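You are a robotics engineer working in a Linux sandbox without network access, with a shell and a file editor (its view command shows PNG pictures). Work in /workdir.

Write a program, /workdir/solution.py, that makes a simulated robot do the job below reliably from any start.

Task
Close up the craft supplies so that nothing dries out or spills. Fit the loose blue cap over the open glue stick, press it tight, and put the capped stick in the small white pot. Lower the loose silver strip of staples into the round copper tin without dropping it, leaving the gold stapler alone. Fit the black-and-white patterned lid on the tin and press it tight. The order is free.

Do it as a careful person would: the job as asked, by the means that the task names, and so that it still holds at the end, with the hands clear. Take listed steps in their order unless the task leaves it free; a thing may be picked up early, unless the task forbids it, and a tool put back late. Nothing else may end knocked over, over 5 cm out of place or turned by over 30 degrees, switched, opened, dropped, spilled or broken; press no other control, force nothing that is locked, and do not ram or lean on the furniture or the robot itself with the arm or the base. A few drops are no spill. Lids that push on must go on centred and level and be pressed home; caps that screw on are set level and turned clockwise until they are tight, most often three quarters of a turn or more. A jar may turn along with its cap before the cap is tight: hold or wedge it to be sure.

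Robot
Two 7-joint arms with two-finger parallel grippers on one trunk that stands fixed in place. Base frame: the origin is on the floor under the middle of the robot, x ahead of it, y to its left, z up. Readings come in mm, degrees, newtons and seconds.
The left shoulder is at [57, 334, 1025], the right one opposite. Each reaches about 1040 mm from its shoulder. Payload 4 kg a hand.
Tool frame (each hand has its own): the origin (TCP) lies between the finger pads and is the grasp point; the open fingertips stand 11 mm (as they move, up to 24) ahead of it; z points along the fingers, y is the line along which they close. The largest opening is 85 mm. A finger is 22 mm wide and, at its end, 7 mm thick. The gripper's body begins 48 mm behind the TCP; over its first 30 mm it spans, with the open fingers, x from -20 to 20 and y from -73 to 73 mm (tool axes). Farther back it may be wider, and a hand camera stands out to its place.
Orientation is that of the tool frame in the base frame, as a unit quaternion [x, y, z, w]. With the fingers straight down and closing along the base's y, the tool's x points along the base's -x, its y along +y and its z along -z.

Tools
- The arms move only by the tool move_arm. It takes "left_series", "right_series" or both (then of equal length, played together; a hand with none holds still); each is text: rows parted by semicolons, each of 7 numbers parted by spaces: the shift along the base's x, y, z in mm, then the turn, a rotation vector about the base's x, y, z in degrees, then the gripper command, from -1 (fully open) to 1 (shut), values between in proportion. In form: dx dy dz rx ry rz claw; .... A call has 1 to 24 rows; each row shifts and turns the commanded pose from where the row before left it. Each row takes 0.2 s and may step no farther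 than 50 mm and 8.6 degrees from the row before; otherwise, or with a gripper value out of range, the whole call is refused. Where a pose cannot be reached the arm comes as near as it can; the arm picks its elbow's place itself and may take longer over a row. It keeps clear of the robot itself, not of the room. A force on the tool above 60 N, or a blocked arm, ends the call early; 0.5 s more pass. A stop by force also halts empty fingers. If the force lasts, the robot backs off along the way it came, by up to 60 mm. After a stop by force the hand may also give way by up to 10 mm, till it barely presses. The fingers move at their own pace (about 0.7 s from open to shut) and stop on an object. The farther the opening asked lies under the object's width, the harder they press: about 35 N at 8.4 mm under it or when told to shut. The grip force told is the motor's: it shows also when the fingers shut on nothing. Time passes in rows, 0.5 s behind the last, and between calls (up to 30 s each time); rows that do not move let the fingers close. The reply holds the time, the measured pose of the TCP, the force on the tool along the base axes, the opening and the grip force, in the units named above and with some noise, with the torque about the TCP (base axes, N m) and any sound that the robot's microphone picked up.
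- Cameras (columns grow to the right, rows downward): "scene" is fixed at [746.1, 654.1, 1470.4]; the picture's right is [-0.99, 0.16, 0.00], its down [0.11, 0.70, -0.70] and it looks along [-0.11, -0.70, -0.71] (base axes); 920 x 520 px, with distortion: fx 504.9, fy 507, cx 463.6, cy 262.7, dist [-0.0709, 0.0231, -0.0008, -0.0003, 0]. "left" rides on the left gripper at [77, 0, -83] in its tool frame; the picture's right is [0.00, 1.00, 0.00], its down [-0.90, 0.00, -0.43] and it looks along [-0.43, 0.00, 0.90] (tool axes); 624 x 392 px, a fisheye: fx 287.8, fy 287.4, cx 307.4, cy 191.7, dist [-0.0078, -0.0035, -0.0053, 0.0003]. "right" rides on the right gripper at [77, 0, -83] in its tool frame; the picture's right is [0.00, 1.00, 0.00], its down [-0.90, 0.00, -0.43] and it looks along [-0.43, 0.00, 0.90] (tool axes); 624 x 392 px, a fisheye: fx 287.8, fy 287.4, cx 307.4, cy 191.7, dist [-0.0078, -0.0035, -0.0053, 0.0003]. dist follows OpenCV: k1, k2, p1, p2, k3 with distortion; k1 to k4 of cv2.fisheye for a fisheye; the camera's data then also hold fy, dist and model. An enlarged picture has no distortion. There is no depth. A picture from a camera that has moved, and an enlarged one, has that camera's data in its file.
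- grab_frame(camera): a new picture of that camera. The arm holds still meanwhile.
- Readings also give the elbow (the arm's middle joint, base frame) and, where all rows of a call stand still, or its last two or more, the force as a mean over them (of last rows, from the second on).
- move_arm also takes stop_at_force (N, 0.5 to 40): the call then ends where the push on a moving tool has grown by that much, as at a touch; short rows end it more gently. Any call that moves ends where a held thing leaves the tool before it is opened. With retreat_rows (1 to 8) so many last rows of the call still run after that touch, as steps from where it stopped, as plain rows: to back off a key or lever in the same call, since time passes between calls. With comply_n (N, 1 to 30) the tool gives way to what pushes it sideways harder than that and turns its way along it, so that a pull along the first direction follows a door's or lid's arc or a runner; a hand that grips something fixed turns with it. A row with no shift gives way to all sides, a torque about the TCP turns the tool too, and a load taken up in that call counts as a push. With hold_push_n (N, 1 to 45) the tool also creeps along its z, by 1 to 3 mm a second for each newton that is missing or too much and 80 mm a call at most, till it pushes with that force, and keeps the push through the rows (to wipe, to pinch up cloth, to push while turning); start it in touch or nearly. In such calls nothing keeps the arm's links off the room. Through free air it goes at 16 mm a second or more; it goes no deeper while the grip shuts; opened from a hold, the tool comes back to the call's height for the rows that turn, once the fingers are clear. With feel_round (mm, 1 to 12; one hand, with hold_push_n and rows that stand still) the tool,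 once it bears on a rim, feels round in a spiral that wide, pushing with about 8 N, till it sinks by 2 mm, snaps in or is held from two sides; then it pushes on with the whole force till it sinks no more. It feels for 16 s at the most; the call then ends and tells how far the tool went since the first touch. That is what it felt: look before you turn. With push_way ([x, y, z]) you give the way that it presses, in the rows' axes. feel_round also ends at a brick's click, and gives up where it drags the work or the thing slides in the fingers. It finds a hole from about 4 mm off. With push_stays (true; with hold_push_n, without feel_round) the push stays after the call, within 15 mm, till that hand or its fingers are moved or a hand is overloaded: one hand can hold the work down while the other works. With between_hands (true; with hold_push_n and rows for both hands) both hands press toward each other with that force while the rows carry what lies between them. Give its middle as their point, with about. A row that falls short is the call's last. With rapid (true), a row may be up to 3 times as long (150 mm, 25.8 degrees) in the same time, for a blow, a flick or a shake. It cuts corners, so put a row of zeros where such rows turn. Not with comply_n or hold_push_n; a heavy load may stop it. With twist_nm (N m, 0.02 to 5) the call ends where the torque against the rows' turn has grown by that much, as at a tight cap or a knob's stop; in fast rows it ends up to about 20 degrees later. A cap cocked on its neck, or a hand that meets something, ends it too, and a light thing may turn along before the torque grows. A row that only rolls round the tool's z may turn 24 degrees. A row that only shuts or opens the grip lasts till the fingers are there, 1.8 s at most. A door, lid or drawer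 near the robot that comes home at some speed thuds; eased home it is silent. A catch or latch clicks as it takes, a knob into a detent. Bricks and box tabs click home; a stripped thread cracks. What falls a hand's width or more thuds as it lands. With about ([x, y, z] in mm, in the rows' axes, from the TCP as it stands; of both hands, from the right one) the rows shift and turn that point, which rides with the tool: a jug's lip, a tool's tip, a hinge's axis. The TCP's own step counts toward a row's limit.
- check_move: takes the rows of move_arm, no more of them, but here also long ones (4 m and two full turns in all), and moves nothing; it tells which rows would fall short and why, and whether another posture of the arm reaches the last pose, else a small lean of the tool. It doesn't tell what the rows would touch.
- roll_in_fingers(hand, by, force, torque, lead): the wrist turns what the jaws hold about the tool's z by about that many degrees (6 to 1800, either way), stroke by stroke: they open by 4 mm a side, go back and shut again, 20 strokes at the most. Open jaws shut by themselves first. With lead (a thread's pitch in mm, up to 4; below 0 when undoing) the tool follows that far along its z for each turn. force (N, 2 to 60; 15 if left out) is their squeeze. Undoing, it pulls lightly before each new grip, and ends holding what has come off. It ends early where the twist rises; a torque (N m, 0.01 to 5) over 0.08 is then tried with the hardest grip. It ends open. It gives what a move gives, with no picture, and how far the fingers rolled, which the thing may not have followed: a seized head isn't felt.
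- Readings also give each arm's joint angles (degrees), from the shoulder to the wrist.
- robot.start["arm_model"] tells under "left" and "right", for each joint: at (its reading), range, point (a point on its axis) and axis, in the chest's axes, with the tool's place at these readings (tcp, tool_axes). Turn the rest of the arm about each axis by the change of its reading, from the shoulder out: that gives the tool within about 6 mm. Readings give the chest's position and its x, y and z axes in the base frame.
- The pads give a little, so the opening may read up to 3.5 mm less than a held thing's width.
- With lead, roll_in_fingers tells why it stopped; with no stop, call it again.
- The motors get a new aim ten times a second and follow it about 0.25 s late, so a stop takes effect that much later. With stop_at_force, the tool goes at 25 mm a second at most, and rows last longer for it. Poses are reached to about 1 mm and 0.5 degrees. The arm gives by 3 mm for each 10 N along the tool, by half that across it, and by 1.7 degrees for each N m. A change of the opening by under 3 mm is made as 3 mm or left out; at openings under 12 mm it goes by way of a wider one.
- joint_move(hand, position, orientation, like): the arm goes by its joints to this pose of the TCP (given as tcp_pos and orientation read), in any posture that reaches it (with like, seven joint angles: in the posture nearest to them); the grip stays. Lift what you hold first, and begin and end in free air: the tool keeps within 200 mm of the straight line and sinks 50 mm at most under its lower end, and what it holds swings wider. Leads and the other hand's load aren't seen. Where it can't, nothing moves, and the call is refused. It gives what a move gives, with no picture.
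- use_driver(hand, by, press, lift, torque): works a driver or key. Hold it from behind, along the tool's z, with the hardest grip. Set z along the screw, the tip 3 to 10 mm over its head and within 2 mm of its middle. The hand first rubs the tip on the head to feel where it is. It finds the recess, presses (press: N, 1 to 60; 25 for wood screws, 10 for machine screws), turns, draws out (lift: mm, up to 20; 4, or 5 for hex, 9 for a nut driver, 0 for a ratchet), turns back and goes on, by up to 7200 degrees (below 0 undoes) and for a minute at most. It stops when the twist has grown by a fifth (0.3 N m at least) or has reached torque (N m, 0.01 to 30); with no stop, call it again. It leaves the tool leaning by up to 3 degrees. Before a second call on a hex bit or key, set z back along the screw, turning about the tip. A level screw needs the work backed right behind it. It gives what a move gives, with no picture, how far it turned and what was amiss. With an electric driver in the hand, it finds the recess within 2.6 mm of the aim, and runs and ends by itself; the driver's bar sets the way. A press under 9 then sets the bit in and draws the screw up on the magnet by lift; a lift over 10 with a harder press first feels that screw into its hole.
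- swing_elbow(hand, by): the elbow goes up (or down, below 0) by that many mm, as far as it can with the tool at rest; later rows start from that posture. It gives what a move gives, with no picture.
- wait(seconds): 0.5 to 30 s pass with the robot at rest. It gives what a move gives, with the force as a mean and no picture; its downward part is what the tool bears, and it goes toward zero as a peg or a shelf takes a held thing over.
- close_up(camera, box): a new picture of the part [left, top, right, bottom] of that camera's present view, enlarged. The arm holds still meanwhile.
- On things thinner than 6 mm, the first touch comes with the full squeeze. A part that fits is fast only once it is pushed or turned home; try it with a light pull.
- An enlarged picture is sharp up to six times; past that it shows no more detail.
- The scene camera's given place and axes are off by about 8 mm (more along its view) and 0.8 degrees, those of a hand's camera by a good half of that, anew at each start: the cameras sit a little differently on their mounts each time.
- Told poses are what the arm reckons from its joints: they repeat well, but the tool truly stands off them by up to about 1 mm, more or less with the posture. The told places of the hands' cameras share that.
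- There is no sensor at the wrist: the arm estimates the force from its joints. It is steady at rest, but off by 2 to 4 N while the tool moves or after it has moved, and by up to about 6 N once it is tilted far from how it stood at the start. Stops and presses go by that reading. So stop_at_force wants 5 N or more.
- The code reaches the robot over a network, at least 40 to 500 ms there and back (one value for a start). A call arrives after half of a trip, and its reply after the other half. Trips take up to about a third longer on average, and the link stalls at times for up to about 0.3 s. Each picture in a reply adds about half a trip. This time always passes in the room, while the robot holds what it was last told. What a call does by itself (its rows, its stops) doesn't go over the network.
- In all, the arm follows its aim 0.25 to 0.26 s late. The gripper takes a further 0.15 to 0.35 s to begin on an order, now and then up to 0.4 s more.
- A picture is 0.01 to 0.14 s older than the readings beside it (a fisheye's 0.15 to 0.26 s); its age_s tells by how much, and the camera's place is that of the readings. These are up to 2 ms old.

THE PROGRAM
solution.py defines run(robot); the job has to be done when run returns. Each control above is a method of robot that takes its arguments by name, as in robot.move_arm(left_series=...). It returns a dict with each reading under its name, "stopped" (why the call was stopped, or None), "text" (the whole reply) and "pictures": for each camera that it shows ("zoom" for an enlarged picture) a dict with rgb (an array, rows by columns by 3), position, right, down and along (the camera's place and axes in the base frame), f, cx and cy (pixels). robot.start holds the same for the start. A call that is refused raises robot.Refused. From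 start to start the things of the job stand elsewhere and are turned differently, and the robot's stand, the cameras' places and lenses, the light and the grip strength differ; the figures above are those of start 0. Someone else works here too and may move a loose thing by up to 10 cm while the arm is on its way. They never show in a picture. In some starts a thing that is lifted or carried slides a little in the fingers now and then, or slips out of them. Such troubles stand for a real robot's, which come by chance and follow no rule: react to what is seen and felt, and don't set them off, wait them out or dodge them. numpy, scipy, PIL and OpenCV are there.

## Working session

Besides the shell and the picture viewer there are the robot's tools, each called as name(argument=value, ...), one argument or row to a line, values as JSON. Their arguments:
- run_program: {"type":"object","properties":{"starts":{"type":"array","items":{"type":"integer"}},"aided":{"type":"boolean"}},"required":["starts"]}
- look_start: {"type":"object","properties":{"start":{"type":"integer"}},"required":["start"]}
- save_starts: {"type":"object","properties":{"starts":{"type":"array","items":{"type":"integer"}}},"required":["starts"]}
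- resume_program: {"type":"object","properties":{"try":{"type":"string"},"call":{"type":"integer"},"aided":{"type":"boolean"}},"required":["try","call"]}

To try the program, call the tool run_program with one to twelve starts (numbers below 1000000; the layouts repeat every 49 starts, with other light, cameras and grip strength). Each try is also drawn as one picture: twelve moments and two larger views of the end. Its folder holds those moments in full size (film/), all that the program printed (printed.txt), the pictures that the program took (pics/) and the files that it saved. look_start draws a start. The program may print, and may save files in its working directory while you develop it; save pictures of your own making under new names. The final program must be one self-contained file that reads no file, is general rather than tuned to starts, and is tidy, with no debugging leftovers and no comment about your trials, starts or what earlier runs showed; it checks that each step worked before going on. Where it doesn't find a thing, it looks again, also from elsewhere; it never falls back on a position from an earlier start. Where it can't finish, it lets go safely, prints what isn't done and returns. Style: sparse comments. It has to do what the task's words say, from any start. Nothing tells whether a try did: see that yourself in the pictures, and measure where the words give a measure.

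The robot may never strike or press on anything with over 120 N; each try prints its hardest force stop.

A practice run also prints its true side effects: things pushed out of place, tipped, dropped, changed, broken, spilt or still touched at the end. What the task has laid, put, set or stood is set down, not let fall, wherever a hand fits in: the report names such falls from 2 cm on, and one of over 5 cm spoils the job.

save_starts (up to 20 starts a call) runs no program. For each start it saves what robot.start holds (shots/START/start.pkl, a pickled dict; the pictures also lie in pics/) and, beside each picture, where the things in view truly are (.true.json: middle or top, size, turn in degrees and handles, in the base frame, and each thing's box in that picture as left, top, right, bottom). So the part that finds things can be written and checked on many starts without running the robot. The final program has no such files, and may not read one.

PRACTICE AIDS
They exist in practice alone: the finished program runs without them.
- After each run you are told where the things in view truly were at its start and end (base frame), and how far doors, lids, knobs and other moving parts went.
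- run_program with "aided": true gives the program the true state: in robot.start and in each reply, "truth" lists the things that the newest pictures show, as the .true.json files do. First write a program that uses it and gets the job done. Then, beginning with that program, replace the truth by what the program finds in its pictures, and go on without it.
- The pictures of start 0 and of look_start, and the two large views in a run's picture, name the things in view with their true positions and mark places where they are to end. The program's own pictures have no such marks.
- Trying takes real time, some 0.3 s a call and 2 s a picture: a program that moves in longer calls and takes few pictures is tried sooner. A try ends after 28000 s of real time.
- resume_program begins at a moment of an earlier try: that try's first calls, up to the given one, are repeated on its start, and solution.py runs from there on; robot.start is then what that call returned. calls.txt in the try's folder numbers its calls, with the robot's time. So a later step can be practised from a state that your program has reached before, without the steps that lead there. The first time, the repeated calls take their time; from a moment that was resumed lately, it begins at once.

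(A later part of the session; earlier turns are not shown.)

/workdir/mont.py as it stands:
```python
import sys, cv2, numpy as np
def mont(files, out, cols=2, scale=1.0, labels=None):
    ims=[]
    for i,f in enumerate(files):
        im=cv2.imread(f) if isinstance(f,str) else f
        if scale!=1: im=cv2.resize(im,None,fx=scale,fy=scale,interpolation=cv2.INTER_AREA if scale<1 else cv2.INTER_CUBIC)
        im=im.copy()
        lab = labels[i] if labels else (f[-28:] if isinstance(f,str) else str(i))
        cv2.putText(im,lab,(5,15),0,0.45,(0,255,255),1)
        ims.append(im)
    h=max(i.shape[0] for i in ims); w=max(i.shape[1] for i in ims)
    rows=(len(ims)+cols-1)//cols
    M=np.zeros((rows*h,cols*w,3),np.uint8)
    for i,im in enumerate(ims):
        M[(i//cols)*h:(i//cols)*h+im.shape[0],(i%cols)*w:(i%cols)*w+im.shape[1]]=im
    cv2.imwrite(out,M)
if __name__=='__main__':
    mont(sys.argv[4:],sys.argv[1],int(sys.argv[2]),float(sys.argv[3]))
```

View /workdir/tmp/m.png

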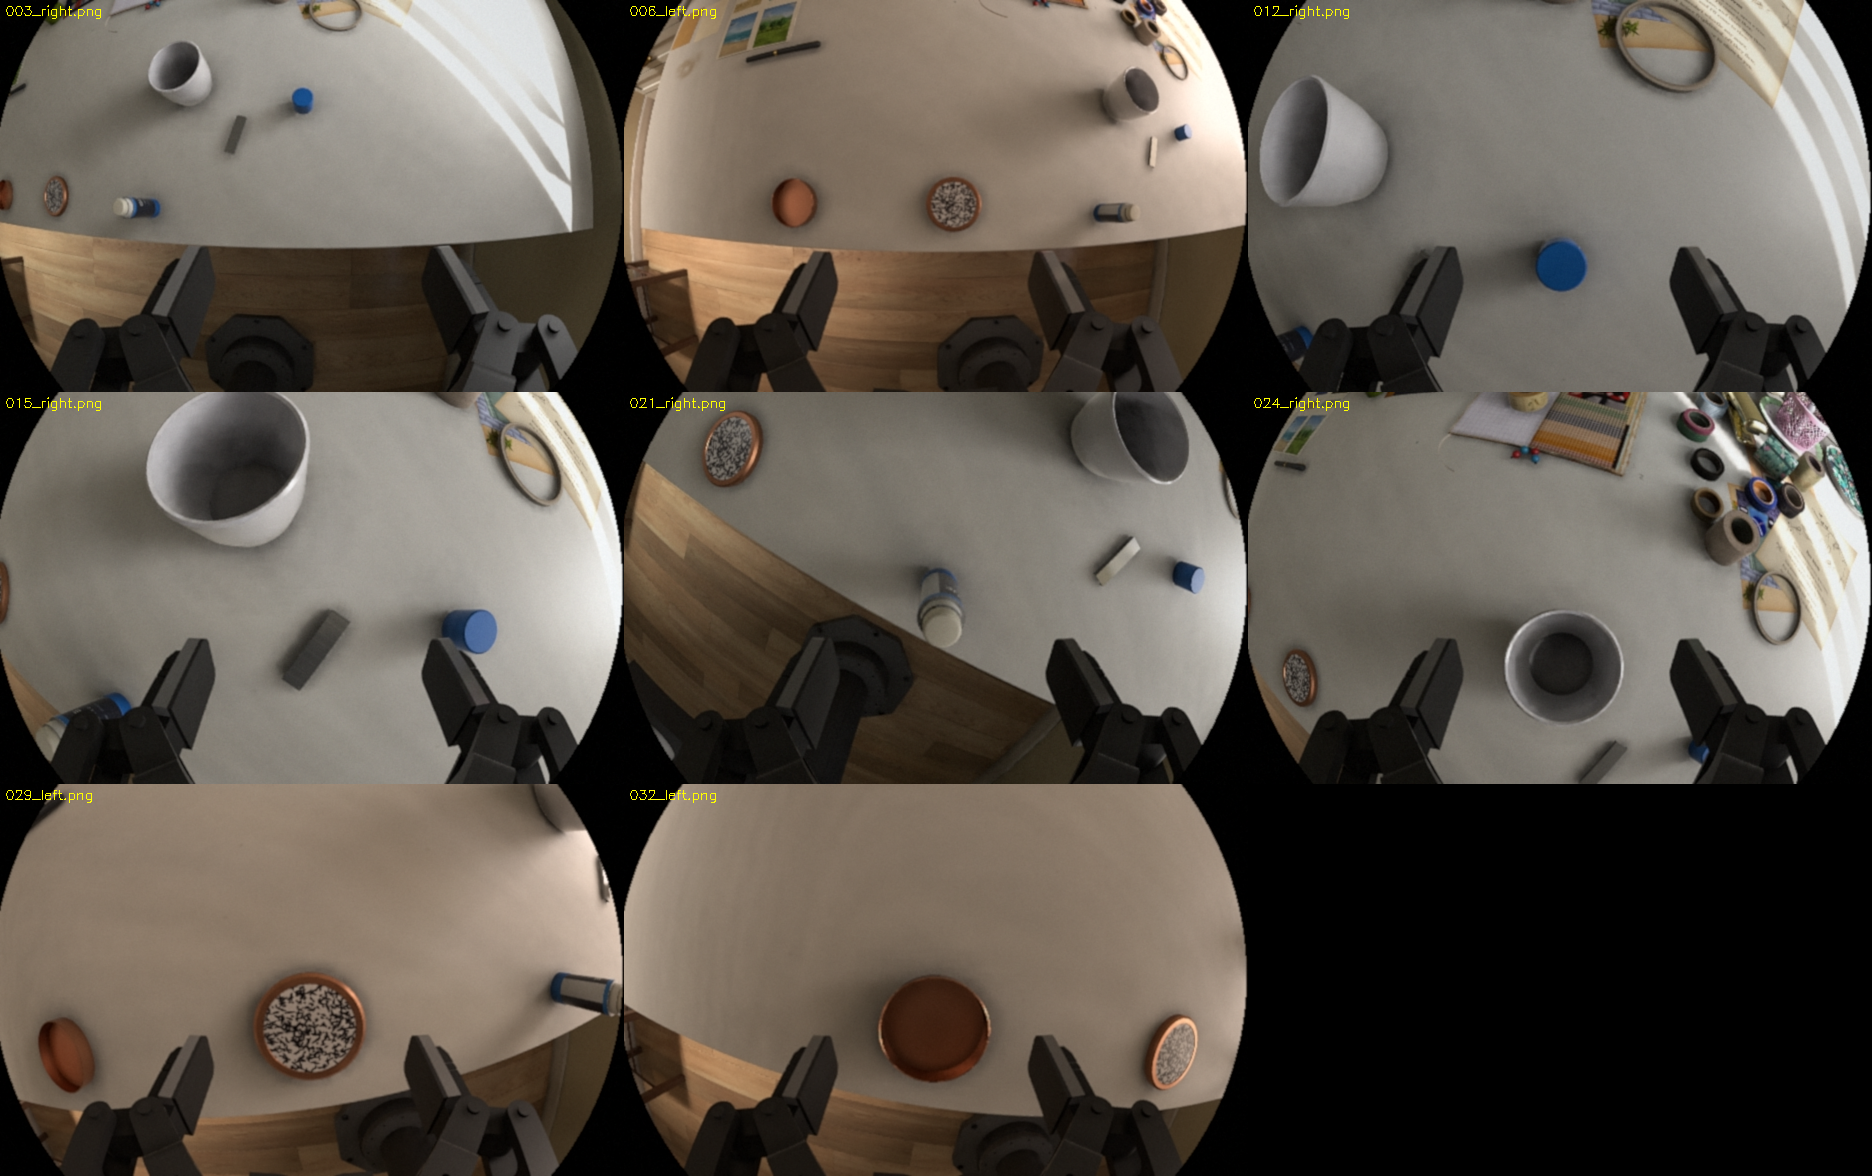

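```bash
cd /workdir/runs/005_start1/pics; python3 - <<'E'
import sys; sys.path.insert(0,'/workdir')
from mont import mont
import cv2
ims=[cv2.imread(f'{n:03d}_zoom.png') for n in (13,16,22,25,30,33)]
a=cv2.imread('035_zoom.png'); b=cv2.imread('036_zoom.png')
ims+= [a[:,150:774], b[:,150:774]]
mont(ims,'/workdir/tmp/m.png',4,0.75)
E
```

```text
(no output)
```

View /workdir/tmp/m.png

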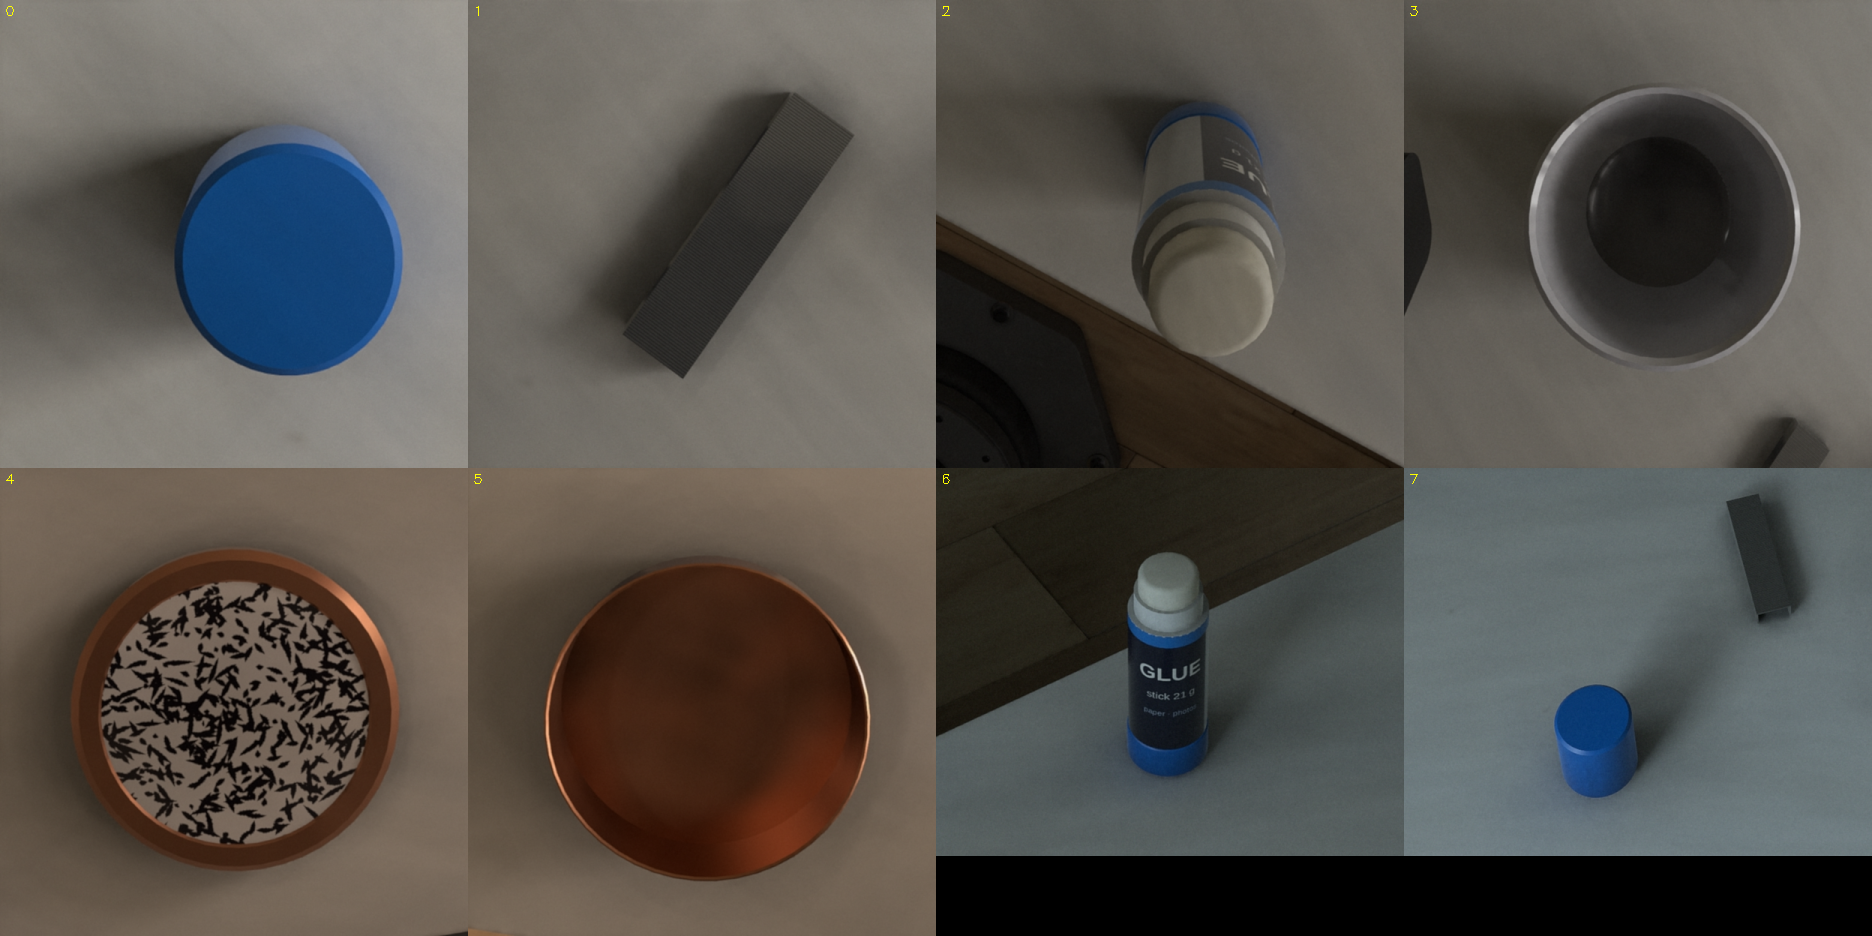

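```bash
cd /workdir; cat > exp_lib.py <<'E'
import numpy as np, time, re
from scipy.spatial.transform import Rotation as Rot
S = {'left': np.array([60, 330]), 'right': np.array([60, -330])}
def attitude(az, tilt):
    a, t = np.radians(az), np.radians(tilt)
    z = np.array([np.sin(t)*np.cos(a), np.sin(t)*np.sin(a), -np.cos(t)])
    x = np.array([np.cos(t)*np.cos(a), np.cos(t)*np.sin(a), np.sin(t)])
    return Rot.from_matrix(np.column_stack([x, np.cross(z, x), z]))
def tip(gap):
    s = -0.103 + gap/114.3
    return 11 + 57.15*(np.sqrt(1-s*s)-0.767)
def claw(gap): return 1-2*gap/85
def radial(hand, P):
    d = np.array(P[:2])-S[hand]; return np.degrees(np.arctan2(d[1], d[0]))
class X:
    def __init__(s, robot):
        s.robot = robot; s.r = robot.start; s.g = {'left': -1, 'right': -1}; s.T = {}
        s.upd(s.r)
    def upd(s, r):
        for t in r.get('truth', []) or []:
            s.T[t['name']] = t
    def pos(s, h): return np.array(s.r[h+'_tcp_pos'])
    def rot(s, h): return Rot.from_quat(s.r[h+'_orientation'])
    def log(s, h, tag, p=None):
        r = s.r
        extra = [l for l in r['text'].split('\n') if not re.match('(left|right|clock|chest)', l)]
        print(tag, h, r['clock'], r[h+'_tcp_pos'], '' if p is None else np.round(s.pos(h)-p, 1), 'F', r[h+'_ft_force'], 'gap', r[h+'_finger_gap'], r[h+'_gripper_force'], r['stopped'], extra)
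    def rows(s, h, rows, tag='rows', **kw):
        s.r = s.robot.move_arm(**{h+'_series': ';'.join(' '.join('%.3f' % v for v in [*row, s.g[h]]) for row in rows)}, **kw)
        s.log(h, tag)
    def go(s, h, p, q=None, step=45, tag='go', **kw):
        p = np.array(p, float)
        if q is None: q = s.rot(h)
        d = p-s.pos(h); w = np.degrees((q*s.rot(h).inv()).as_rotvec())
        n = int(max(1, np.ceil(np.linalg.norm(d)/step), np.ceil(np.linalg.norm(w)/8)))
        row = ' '.join('%.3f' % v for v in [*(d/n), *(w/n), s.g[h]])
        s.r = s.robot.move_arm(**{h+'_series': ';'.join([row]*n)}, **kw)
        s.log(h, tag, p)
    def grip(s, h, gap):
        s.g[h] = float(np.clip(claw(gap), -1, 1)); s.rows(h, [[0]*6], 'grip')
    def roll(s):
        ser = {}
        for hand in ('left', 'right'):
            m = s.robot.start['arm_model'][hand]
            k = np.sign(m['axis'][6][2])*-np.sign(m['at'][6])
            ser[hand+'_series'] = ';'.join(['0 0 0 0 0 %.1f -1' % (k*22.5)]*8)
        s.r = s.robot.move_arm(**ser)
    def zoom(s, cam, P, half, names=()):
        r = s.robot.grab_frame(camera=cam); s.upd(r); pic = r['pictures'][cam]
        v = np.array(P)-pic['position']
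        x, y, z = v@pic['right'], v@pic['down'], v@pic['along']
        if cam == 'scene': k = pic['f']/z
        else: k = pic['f']*np.arctan2(np.hypot(x, y), z)/np.hypot(x, y)
        u, w = pic['cx']+x*k, pic['cy']+y*k
        H, W = pic['rgb'].shape[:2]
        s.robot.close_up(camera=cam, box=[max(0,int(u-half)), max(0,int(w-half)), min(W,int(u+half)), min(H,int(w+half))])
        for t in r.get('truth', []) or []:
            if t['name'] in names: print('   TRUTH', {k: v for k, v in t.items() if k != 'box'})
def corner_pose(P, az, tilt, gap, back=2):
    q = attitude(az, tilt); a = np.radians(az)
    c = np.array(P, float) - back*np.array([np.cos(a), np.sin(a), 0])
    return c - q.apply([-11, 0, tip(gap)]), q
E
cat exp_lib.py > solution.py; cat >> solution.py <<'E'
def run(robot):
    x = X(robot); x.roll(); up = np.array([0, 0, 1.])
    T = x.T
    print(robot.check_move(left_series='600 0 -200 0 0 0 -1; 10 0 0 0 0 0 -1'))
    x.go('right', [500, -350, 1000], attitude(0, 30))
    st = T['staple strip']; tin = T['round copper tin']['centre']; lid = T['patterned tin lid']['centre']
    h = 'left'
    p, q = corner_pose([*st['centre'][:2], 751.2], st['yaw'], 30, 12, 3)
    x.go(h, p+up*130, q); x.grip(h, 30); x.go(h, p+up*15, q); x.go(h, p, q, step=5, stop_at_force=8)
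    x.grip(h, 9); x.zoom(h, st['centre'], 90, ['staple strip'])
    x.go(h, p+up*130, q); x.zoom(h, np.array(st['centre'])+up*130, 90, ['staple strip'])
    p, q = corner_pose([*tin[:2], 752.2], radial(h, tin), 30, 12, 3)
    x.go(h, p+up*130, q); x.go(h, p+up*25, q); x.zoom(h, tin, 100, ['staple strip'])
    x.go(h, p-up*2, q, step=5, stop_at_force=6); x.zoom(h, tin, 100, ['staple strip'])
    x.grip(h, 19); x.go(h, p+up*60, q); x.grip(h, 85); x.zoom(h, tin, 70, ['staple strip','round copper tin'])
    p, q = corner_pose([*lid[:2], 751.5], radial(h, lid), 25, 68, 2)
    x.go(h, p+up*60, q); x.go(h, p+up*15, q); x.go(h, p, q, step=5, stop_at_force=8); x.grip(h, 55)
    x.zoom(h, lid, 115, ['patterned tin lid'])
    x.go(h, p+up*40, q)
    p, q = corner_pose([*tin[:2], 751.5], radial(h, tin), 25, 68, 2)
    x.go(h, p+up*40-[75, 0, 0], q); x.zoom(h, tin, 90, ['patterned tin lid'])
    x.go(h, p+up*22, q); x.go(h, p+up*22, q)
    x.zoom(h, tin, 115, ['patterned tin lid'])
    x.go(h, p-up*2, q, step=3, stop_at_force=6); x.zoom('scene', tin, 50, ['patterned tin lid', 'round copper tin'])
    for i in range(8):
        x.rows(h, [[0.4, 0, -1.5, 0, 0, 0], [0]*6, [0]*6], 'press')
        if abs(x.r[h+'_ft_force'][2]) > 42: break
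    x.zoom('scene', tin, 50, ['patterned tin lid', 'round copper tin'])
    x.go(h, p+up*9, q); x.grip(h, 85); x.go(h, p+up*70, q); x.zoom(h, tin, 70, ['patterned tin lid', 'round copper tin'])
    x.go(h, [500, 350, 1000], attitude(0, 30))
    h = 'right'
    cap = T['glue cap']['centre']; stick = T['glue stick']['centre']; pot = T['white cup']['top']
    p, q = corner_pose([*cap[:2], 760], radial(h, cap), 35, 26, 0)
    x.go(h, p+up*100, q); x.grip(h, 50); x.go(h, p, q, step=25); x.grip(h, 15)
    x.zoom(h, np.array(cap)+up*14, 65, ['glue cap'])
    x.go(h, p+up*110, q)
    p, q = corner_pose([*stick[:2], 760], radial(h, stick), 35, 26, 0)
    x.go(h, p+up*110-40*np.array([np.cos(np.radians(radial(h, stick))),np.sin(np.radians(radial(h, stick))),0]), q); x.zoom(h, np.array(stick)+up*30, 90, ['glue cap'])
    x.go(h, p+up*88, q); x.go(h, p+up*88, q); x.zoom('scene', np.array(stick)+up*20, 50, ['glue cap', 'glue stick'])
    x.go(h, p+up*50, q, step=3, stop_at_force=6); x.zoom('scene', np.array(stick)+up*20, 50, ['glue cap', 'glue stick'])
    a = np.radians(radial(h, stick))
    for i in range(10):
        x.rows(h, [[0.45*np.cos(a), 0.45*np.sin(a), -1.5, 0, 0, 0], [0]*6, [0]*6], 'press')
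        if abs(x.r[h+'_ft_force'][2]) > 42: break
    x.zoom('scene', np.array(stick)+up*20, 50, ['glue cap', 'glue stick'])
    x.go(h, p+up*62, q); x.go(h, p+up*150, q); x.zoom('scene', np.array(stick)+up*100, 50, ['glue cap', 'glue stick'])
    p, q = corner_pose([*pot[:2], 760], radial(h, pot), 35, 26, 0)
    x.go(h, p+up*150, q); x.go(h, p+up*75, q); x.go(h, p+up*55, q, step=3, stop_at_force=6)
    x.zoom(h, np.array(pot)+up*66, 120, ['glue cap', 'glue stick'])
    x.grip(h, 36); x.go(h, p+up*150, q); x.zoom(h, np.array(pot)+up*66, 80, ['glue cap', 'glue stick'])
E
```

```text
(no output)
```

run_program(
  starts=[1],
  aided=true,
)

```text
start 1: the program ran to its end; ended at 105 s after 100 calls; force stops 0; side effects: none; picture: runs/006_start1/film.png
truly, at the start (base frame, mm): glue stick middle [646.0, 12.0, 790.0], turned 63.0 degrees; white cup top [813.0, -38.0, 754.0], turned -168.0 degrees; staple strip middle [741.0, -105.0, 753.0], turned -17.0 degrees; copper tin top [660.0, 434.0, 751.0], turned 140.0 degrees; round copper tin middle [660.0, 434.0, 758.0], turned 140.0 degrees; patterned tin lid middle [660.0, 224.0, 754.0], turned -90.0 degrees; glue cap middle [780.0, -190.0, 764.0], turned -90.0 degrees
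truly, at the end (base frame, mm): glue stick middle [811.0, -38.0, 794.0], turned 55.0 degrees; staple strip middle [794.0, -148.0, 753.0], turned -18.0 degrees; copper tin top [661.0, 432.0, 751.0], turned 140.0 degrees; round copper tin middle [661.0, 432.0, 758.0], turned 140.0 degrees; glue cap middle [811.0, -38.0, 833.0], turned -75.0 degrees; small white pot middle [813.0, -38.0, 785.0], turned -168.0 degrees; wide script tape roll middle [975.0, -151.0, 770.0], turned -121.0 degrees; bead page marker middle [993.0, 62.0, 755.0], turned to 0.4 degrees (shut -100.0, open 100.0); small kraft tape roll middle [1010.0, -124.0, 756.0], turned -168.0 degrees; bead page marker middle [992.0, 79.0, 755.0], turned to 0.4 degrees (shut -100.0, open 100.0); patterned tin lid middle [664.0, 436.0, 769.0], turned -74.0 degrees; double-sided tape roll middle [938.0, -238.0, 754.0], turned 177.0 degrees; curl of backing paper middle [966.0, 162.0, 753.0], its own corners [[995.0, 172.0, 750.0], [947.0, 135.0, 750.0], [947.0, 135.0, 756.0], [995.0, 172.0, 756.0]], 77% lying open; playground photo middle [1011.0, -208.0, 751.0], its own corners [[949.0, -181.0, 751.0], [963.0, -256.0, 751.0], [1073.0, -235.0, 751.0], [1059.0, -160.0, 751.0]], 100% lying open; black tape roll middle [1069.0, -118.0, 756.0], turned 145.0 degrees; botanical book page middle [1008.0, -228.0, 750.0], its own corners [[920.0, -191.0, 750.0], [955.0, -308.0, 750.0], [1097.0, -266.0, 750.0], [1062.0, -148.0, 750.0]], 100% lying open
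truly, parts that move: bead page marker turns from -100 (shut) to 100 (open) degrees: 0.4 at the start, 0.4 to 0.4 on the way, 0.4 at the end; bead page marker turns from -100 (shut) to 100 (open) degrees: 0.4 at the start, 0.4 to 0.4 on the way, 0.4 at the end
13.0] gap 26.5 28.8 None []
press right 89.7 [645.9, 11.3, 852.7]  F [-1.7, -2.6, 14.3] gap 26.5 28.9 None []
press right 91.0 [646.7, 11.7, 852.6]  F [-2.0, -2.6, 15.2] gap 26.5 28.8 None []
press right 92.2 [647.7, 12.1, 852.4]  F [-1.3, -2.9, 16.1] gap 26.5 28.7 None []
press right 93.5 [648.6, 12.5, 851.4]  F [-0.4, -2.3, 16.3] gap 26.5 28.7 None ['heard: snap']
   TRUTH {'name': 'glue stick', 'centre': [649.0, 13.0, 791.0], 'size': [26.0, 26.0, 81.0], 'yaw': 63.0, 'tilt': 4, 'foot_top_z': [750.0, 833.0]}
   TRUTH {'name': 'glue cap', 'centre': [652.0, 15.0, 830.0], 'size': [26.0, 27.0, 28.0], 'yaw': -68.0, 'tilt': 4, 'foot_top_z': [815.0, 845.0]}
go right 95.0 [643.8, 9.7, 849.9] [1.8 0.1 2. ] F [2.3, -1.3, 18.7] gap 25.9 28.4 None []
go right 96.2 [637.1, 8.2, 919.4] [ -4.9  -1.4 -16.5] F [-0.4, -1.0, -2.0] gap 25.9 28.5 None []
   TRUTH {'name': 'glue stick', 'centre': [639.0, 10.0, 860.0], 'size': [26.0, 26.0, 81.0], 'yaw': 64.0, 'tilt': 1, 'foot_top_z': [819.0, 901.0]}
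   TRUTH {'name': 'glue cap', 'centre': [640.0, 10.0, 899.0], 'size': [26.0, 27.0, 28.0], 'yaw': -66.0, 'tilt': 1, 'foot_top_z': [885.0, 913.0]}
go right 98.1 [809.3, -38.9, 936.6] [0.7 0.8 0.7] F [-0.8, -0.8, -0.1] gap 25.9 28.1 None []
go right 99.2 [808.6, -40.2, 860.1] [-0.  -0.5 -0.8] F [0.7, 0.1, 1.0] gap 25.9 28.5 None []
go right 101.2 [809.4, -40.9, 853.9] [ 0.8 -1.2 13. ] F [1.6, -0.5, 0.2] gap 25.9 28.0 stopped in row 7 (right hand): the force on the tool changed by as much as was asked; the commanded pose now lies on the row's line, as far along as the tool got ["stopped in row 7 (right hand): the force on the tool changed by as much as was asked; the commanded pose now lies on the row's line, as far along as the tool got"]
   TRUTH {'name': 'glue stick', 'centre': [813.0, -39.0, 795.0], 'size': [26.0, 26.0, 81.0], 'yaw': 55.0, 'tilt': 0, 'foot_top_z': [754.0, 835.0]}
   TRUTH {'name': 'glue cap', 'centre': [813.0, -39.0, 833.0], 'size': [26.0, 27.0, 28.0], 'yaw': -75.0, 'tilt': 0, 'foot_top_z': [819.0, 847.0]}
grip right 102.9 [808.5, -40.0, 853.8]  F [1.9, -1.4, 0.0] gap 36.0 0.1 None []
go right 104.0 [808.3, -39.7, 935.3] [-0.3 -0.  -0.6] F [0.0, -0.7, -1.0] gap 36.0 0.0 None []
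   TRUTH {'name': 'glue stick', 'centre': [811.0, -38.0, 794.0], 'size': [26.0, 26.0, 81.0], 'yaw': 55.0, 'tilt': 0, 'foot_top_z': [754.0, 835.0]}
   TRUTH {'name': 'glue cap', 'centre': [811.0, -38.0, 833.0], 'size': [26.0, 27.0, 28.0], 'yaw': -75.0, 'tilt': 0, 'foot_top_z': [819.0, 847.0]}
```

```bash
cd /workdir; sed -e "s/\['stopped in row.*//; s/\[\"stopped in row.*//; s/the force on the tool changed.*got/FORCE/; s/'size': \[[^]]*\], //" runs/006_start1/printed.txt | cut -c1-420 | head -92; python3 mont.py tmp/m.png 5 0.6 $(ls runs/006_start1/pics/*zoom.png)
```

```text
{'stopped': None, 'text': 'left hand would fall short: row 1, 2 (row 1: joint 4 at its end (1 is at the shoulder); short by 341.0 mm and 0.0 degrees; no clear posture reaches the last pose from here)', 'left hand would fall short': 'row 1, 2 (row 1: joint 4 at its end (1 is at the shoulder); short by 341.0 mm and 0.0 degrees; no clear posture reaches the last pose from here)', 'truth': [{'name': 'glue stick', 'centre
go right 6.2 [500.3, -350.1, 998.7] [ 0.3 -0.1 -1.3] F [1.1, -1.6, -2.5] gap 85.1 0.1 None []
go left 9.2 [736.3, -103.5, 907.9] [ 0.7 -0.1  0.1] F [0.8, 0.8, 1.7] gap 85.1 0.1 None []
grip left 10.9 [735.2, -104.3, 908.1]  F [0.4, 0.9, -1.6] gap 30.1 0.0 None []
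go left 12.3 [736.1, -102.3, 792.8] [0.5 1.1 0. ] F [-0.1, 1.1, 0.1] gap 30.1 0.0 None []
go left 13.9 [735.8, -103.7, 777.3] [ 0.2 -0.3 -0.5] F [0.3, 0.5, 0.2] gap 30.1 0.0 None []
grip left 15.2 [736.2, -104.1, 778.3]  F [1.0, 0.3, 0.6] gap 10.1 0.1 None []
   TRUTH {'name': 'staple strip', 'centre': [794.0, -148.0, 753.0], 'yaw': -18.0, 'tilt': 0, 'foot_top_z': [750.0, 756.0]}
go left 16.9 [735.0, -103.1, 907.3] [-0.6  0.3 -0.5] F [-0.1, 1.1, -0.4] gap 10.1 0.0 None []
   TRUTH {'name': 'staple strip', 'centre': [794.0, -148.0, 753.0], 'yaw': -18.0, 'tilt': 0, 'foot_top_z': [750.0, 756.0]}
go left 20.7 [655.1, 432.1, 909.6] [ 0.6 -0.9  0.8] F [-0.3, 1.6, 0.0] gap 10.1 0.0 None []
go left 22.8 [654.4, 432.6, 804.1] [-0.1 -0.4  0.3] F [-0.5, 1.8, 1.1] gap 10.1 0.0 None []
   TRUTH {'name': 'staple strip', 'centre': [794.0, -148.0, 753.0], 'yaw': -18.0, 'tilt': 0, 'foot_top_z': [750.0, 756.0]}
go left 25.6 [654.7, 434.1, 780.0] [0.2 1.1 3.2] F [-0.3, 0.9, 1.3] gap 10.1 0.1 stopped in row 6 (left hand): FORCE 
   TRUTH {'name': 'staple strip', 'centre': [794.0, -148.0, 753.0], 'yaw': -18.0, 'tilt': 0, 'foot_top_z': [750.0, 756.0]}
grip left 28.0 [653.5, 433.8, 779.8]  F [0.5, 1.9, 2.8] gap 18.7 0.1 None []
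go left 29.1 [654.2, 433.1, 838.1] [-0.3  0.1 -0.7] F [-0.1, 0.6, -0.1] gap 18.7 0.0 None []
grip left 31.0 [654.4, 433.1, 837.9]  F [-0.2, 0.6, 0.0] gap 85.1 0.0 None []
   TRUTH {'name': 'staple strip', 'centre': [794.0, -148.0, 753.0], 'yaw': -18.0, 'tilt': 0, 'foot_top_z': [750.0, 756.0]}
   TRUTH {'name': 'round copper tin', 'centre': [660.0, 432.0, 758.0], 'yaw': 140.0, 'tilt': 0, 'foot_top_z': [750.0, 766.0]}
go left 33.1 [661.2, 224.0, 830.9] [ 0.4  0.1 -0.6] F [0.1, 1.1, -1.2] gap 85.1 0.0 None []
go left 34.0 [661.6, 223.6, 788.3] [ 0.8 -0.3  1.8] F [0.3, 0.9, -0.1] gap 85.1 0.1 None []
go left 35.5 [659.8, 224.0, 770.2] [-1.   0.1 -1.3] F [0.8, 0.1, 0.9] gap 85.1 0.0 None []
grip left 36.9 [660.4, 224.3, 771.7]  F [-0.6, 1.4, 2.1] gap 68.0 29.1 None []
   TRUTH {'name': 'patterned tin lid', 'centre': [662.0, 225.0, 755.0], 'yaw': -92.0, 'tilt': 1, 'foot_top_z': [750.0, 760.0]}
go left 38.3 [659.8, 223.9, 809.4] [-1.   0.  -2.1] F [2.1, 1.3, 0.3] gap 68.0 28.8 None []
go left 40.3 [586.8, 434.2, 811.4] [ 1.   0.1 -0.1] F [1.2, 1.3, 0.4] gap 68.0 28.5 None []
   TRUTH {'name': 'patterned tin lid', 'centre': [588.0, 435.0, 795.0], 'yaw': -73.0, 'tilt': 1, 'foot_top_z': [790.0, 800.0]}
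go left 41.9 [660.5, 434.3, 792.7] [-0.3  0.2 -0.8] F [0.2, 1.1, 1.2] gap 68.0 28.7 None []
go left 42.8 [661.2, 433.2, 794.7] [ 0.4 -0.9  1.2] F [-0.9, 1.3, 0.0] gap 68.0 28.7 None []
   TRUTH {'name': 'patterned tin lid', 'centre': [663.0, 434.0, 778.0], 'yaw': -73.0, 'tilt': 1, 'foot_top_z': [773.0, 783.0]}
go left 45.0 [661.3, 433.8, 787.1] [ 0.5 -0.3 17.6] F [1.2, 0.6, 1.2] gap 68.0 28.4 stopped in row 5 (left hand): FORCE 
   TRUTH {'name': 'round copper tin', 'centre': [660.0, 432.0, 758.0], 'yaw': 140.0, 'tilt': 0, 'foot_top_z': [750.0, 766.0]}
   TRUTH {'name': 'patterned tin lid', 'centre': [663.0, 435.0, 770.0], 'yaw': -73.0, 'tilt': 2, 'foot_top_z': [764.0, 776.0]}
press left 46.8 [661.5, 433.8, 787.1]  F [1.1, 0.1, 2.9] gap 68.0 28.8 None []
press left 48.0 [661.6, 433.9, 787.0]  F [-0.6, 0.0, 6.6] gap 68.0 29.1 None []
press left 49.3 [661.7, 434.1, 787.0]  F [-0.8, 0.0, 7.9] gap 68.0 28.6 None []
press left 50.5 [662.2, 434.5, 786.7]  F [-2.3, -0.3, 12.1] gap 68.0 28.7 None []
press left 51.8 [662.7, 434.7, 786.5]  F [-2.9, -0.2, 13.2] gap 68.4 28.6 None []
press left 53.1 [663.4, 435.1, 785.7]  F [-2.9, 1.2, 13.7] gap 68.4 28.6 None []
press left 54.3 [664.3, 434.7, 783.6]  F [-1.0, 2.2, 11.7] gap 68.4 29.2 None []
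press left 55.6 [664.3, 434.6, 783.6]  F [-2.0, 1.7, 15.0] gap 68.4 28.8 None []
   TRUTH {'name': 'round copper tin', 'centre': [661.0, 432.0, 758.0], 'yaw': 140.0, 'tilt': 0, 'foot_top_z': [750.0, 766.0]}
   TRUTH {'name': 'patterned tin lid', 'centre': [665.0, 436.0, 769.0], 'yaw': -75.0, 'tilt': 9, 'foot_top_z': [757.0, 780.0]}
go left 57.1 [664.3, 434.5, 783.5] [3.5 0.4 3. ] F [1.0, 1.7, 18.3] gap 68.4 28.6 None []
grip left 58.9 [664.8, 434.8, 783.2]  F [0.1, 0.9, -0.2] gap 85.1 0.1 None []
go left 59.9 [656.6, 433.2, 829.7] [ -4.2  -0.9 -11.8] F [0.9, 0.1, 0.4] gap 84.8 0.0 None []
   TRUTH {'name': 'round copper tin', 'centre': [661.0, 432.0, 758.0], 'yaw': 140.0, 'tilt': 0, 'foot_top_z': [750.0, 766.0]}
   TRUTH {'name': 'patterned tin lid', 'centre': [664.0, 436.0, 769.0], 'yaw': -74.0, 'tilt': 8, 'foot_top_z': [758.0, 780.0]}
go left 62.4 [500.1, 348.9, 1000.5] [ 0.1 -1.1  0.5] F [0.6, 0.4, 0.0] gap 85.1 0.0 None []
go right 65.6 [775.4, -192.4, 887.0] [-0.  -1.5  1.1] F [0.2, -0.7, -1.0] gap 85.1 0.0 None []
grip right 67.8 [774.6, -192.0, 885.8]  F [0.2, -1.1, -1.0] gap 50.4 0.0 None []
go right 69.2 [776.2, -189.9, 786.0] [0.8 1.  0.1] F [2.0, -0.4, 0.8] gap 50.4 0.0 None []
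grip right 70.7 [775.9, -190.2, 786.3]  F [2.0, -0.3, 1.5] gap 26.5 28.4 None []
   TRUTH {'name': 'glue cap', 'centre': [780.0, -189.0, 764.0], 'yaw': -90.0, 'tilt': 0, 'foot_top_z': [750.0, 778.0]}
go right 72.4 [775.0, -190.9, 896.2] [-0.4 -0.   0.3] F [0.4, -0.6, -1.7] gap 26.5 28.8 None []
go right 74.6 [607.4, -10.3, 894.9] [-0.   0.2 -1. ] F [0.4, 0.0, 0.5] gap 26.5 28.9 None []
   TRUTH {'name': 'glue cap', 'centre': [611.0, -8.0, 873.0], 'yaw': -71.0, 'tilt': 1, 'foot_top_z': [859.0, 887.0]}
go right 76.1 [642.7, 9.7, 873.6] [ 0.7  0.1 -0.3] F [-0.3, 0.4, -0.2] gap 26.5 28.6 None []
go right 77.0 [641.6, 9.5, 873.9] [-0.4 -0.1  0. ] F [-0.1, 0.4, 0.7] gap 26.5 28.8 None []
   TRUTH {'name': 'glue stick', 'centre': [646.0, 12.0, 790.0], 'yaw': 63.0, 'tilt': 0, 'foot_top_z': [750.0, 831.0]}
   TRUTH {'name': 'glue cap', 'centre': [645.0, 12.0, 852.0], 'yaw': -70.0, 'tilt': 0, 'foot_top_z': [838.0, 866.0]}
go right 80.3 [642.2, 9.5, 852.7] [ 0.2 -0.1 16.8] F [0.2, -0.8, 1.3] gap 26.5 29.4 stopped in row 11 (right hand): FORCE 
   TRUTH {'name': 'glue stick', 'centre': [645.0, 11.0, 791.0], 'yaw': 63.0, 'tilt': 0, 'foot_top_z': [750.0, 831.0]}
   TRUTH {'name': 'glue cap', 'centre': [646.0, 11.0, 830.0], 'yaw': -71.0, 'tilt': 0, 'foot_top_z': [816.0, 844.0]}
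press right 82.0 [642.3, 9.4, 852.7]  F [0.3, -0.9, 2.9] gap 26.5 28.9 None []
press right 83.4 [643.0, 9.8, 852.6]  F [-0.8, -2.1, 5.7] gap 26.5 28.9 None []
press right 84.7 [643.0, 9.6, 852.6]  F [-1.0, -1.8, 7.0] gap 26.5 28.5 None []
press right 85.9 [644.3, 10.3, 852.6]  F [-1.6, -2.3, 9.4] gap 26.5 28.3 None []
press right 87.2 [644.7, 10.7, 852.6]  F [-1.5, -2.6, 11.5] gap 26.5 28.8 None []
press right 88.5 [645.2, 10.9, 852.5]  F [-1.7, -2.6, 13.0] gap 26.5 28.8 None []
press right 89.7 [645.9, 11.3, 852.7]  F [-1.7, -2.6, 14.3] gap 26.5 28.9 None []
press right 91.0 [646.7, 11.7, 852.6]  F [-2.0, -2.6, 15.2] gap 26.5 28.8 None []
press right 92.2 [647.7, 12.1, 852.4]  F [-1.3, -2.9, 16.1] gap 26.5 28.7 None []
press right 93.5 [648.6, 12.5, 851.4]  F [-0.4, -2.3, 16.3] gap 26.5 28.7 None ['heard: snap']
   TRUTH {'name': 'glue stick', 'centre': [649.0, 13.0, 791.0], 'yaw': 63.0, 'tilt': 4, 'foot_top_z': [750.0, 833.0]}
   TRUTH {'name': 'glue cap', 'centre': [652.0, 15.0, 830.0], 'yaw': -68.0, 'tilt': 4, 'foot_top_z': [815.0, 845.0]}
go right 95.0 [643.8, 9.7, 849.9] [1.8 0.1 2. ] F [2.3, -1.3, 18.7] gap 25.9 28.4 None []
go right 96.2 [637.1, 8.2, 919.4] [ -4.9  -1.4 -16.5] F [-0.4, -1.0, -2.0] gap 25.9 28.5 None []
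   TRUTH {'name': 'glue stick', 'centre': [639.0, 10.0, 860.0], 'yaw': 64.0, 'tilt': 1, 'foot_top_z': [819.0, 901.0]}
   TRUTH {'name': 'glue cap', 'centre': [640.0, 10.0, 899.0], 'yaw': -66.0, 'tilt': 1, 'foot_top_z': [885.0, 913.0]}
go right 98.1 [809.3, -38.9, 936.6] [0.7 0.8 0.7] F [-0.8, -0.8, -0.1] gap 25.9 28.1 None []
go right 99.2 [808.6, -40.2, 860.1] [-0.  -0.5 -0.8] F [0.7, 0.1, 1.0] gap 25.9 28.5 None []
go right 101.2 [809.4, -40.9, 853.9] [ 0.8 -1.2 13. ] F [1.6, -0.5, 0.2] gap 25.9 28.0 stopped in row 7 (right hand): FORCE 
   TRUTH {'name': 'glue stick', 'centre': [813.0, -39.0, 795.0], 'yaw': 55.0, 'tilt': 0, 'foot_top_z': [754.0, 835.0]}
   TRUTH {'name': 'glue cap', 'centre': [813.0, -39.0, 833.0], 'yaw': -75.0, 'tilt': 0, 'foot_top_z': [819.0, 847.0]}
grip right 102.9 [808.5, -40.0, 853.8]  F [1.9, -1.4, 0.0] gap 36.0 0.1 None []
go right 104.0 [808.3, -39.7, 935.3] [-0.3 -0.  -0.6] F [0.0, -0.7, -1.0] gap 36.0 0.0 None []
   TRUTH {'name': 'glue stick', 'centre': [811.0, -38.0, 794.0], 'yaw': 55.0, 'tilt': 0, 'foot_top_z': [754.0, 835.0]}
   TRUTH {'name': 'glue cap', 'centre': [811.0, -38.0, 833.0], 'yaw': -75.0, 'tilt': 0, 'foot_top_z': [819.0, 847.0]}
```

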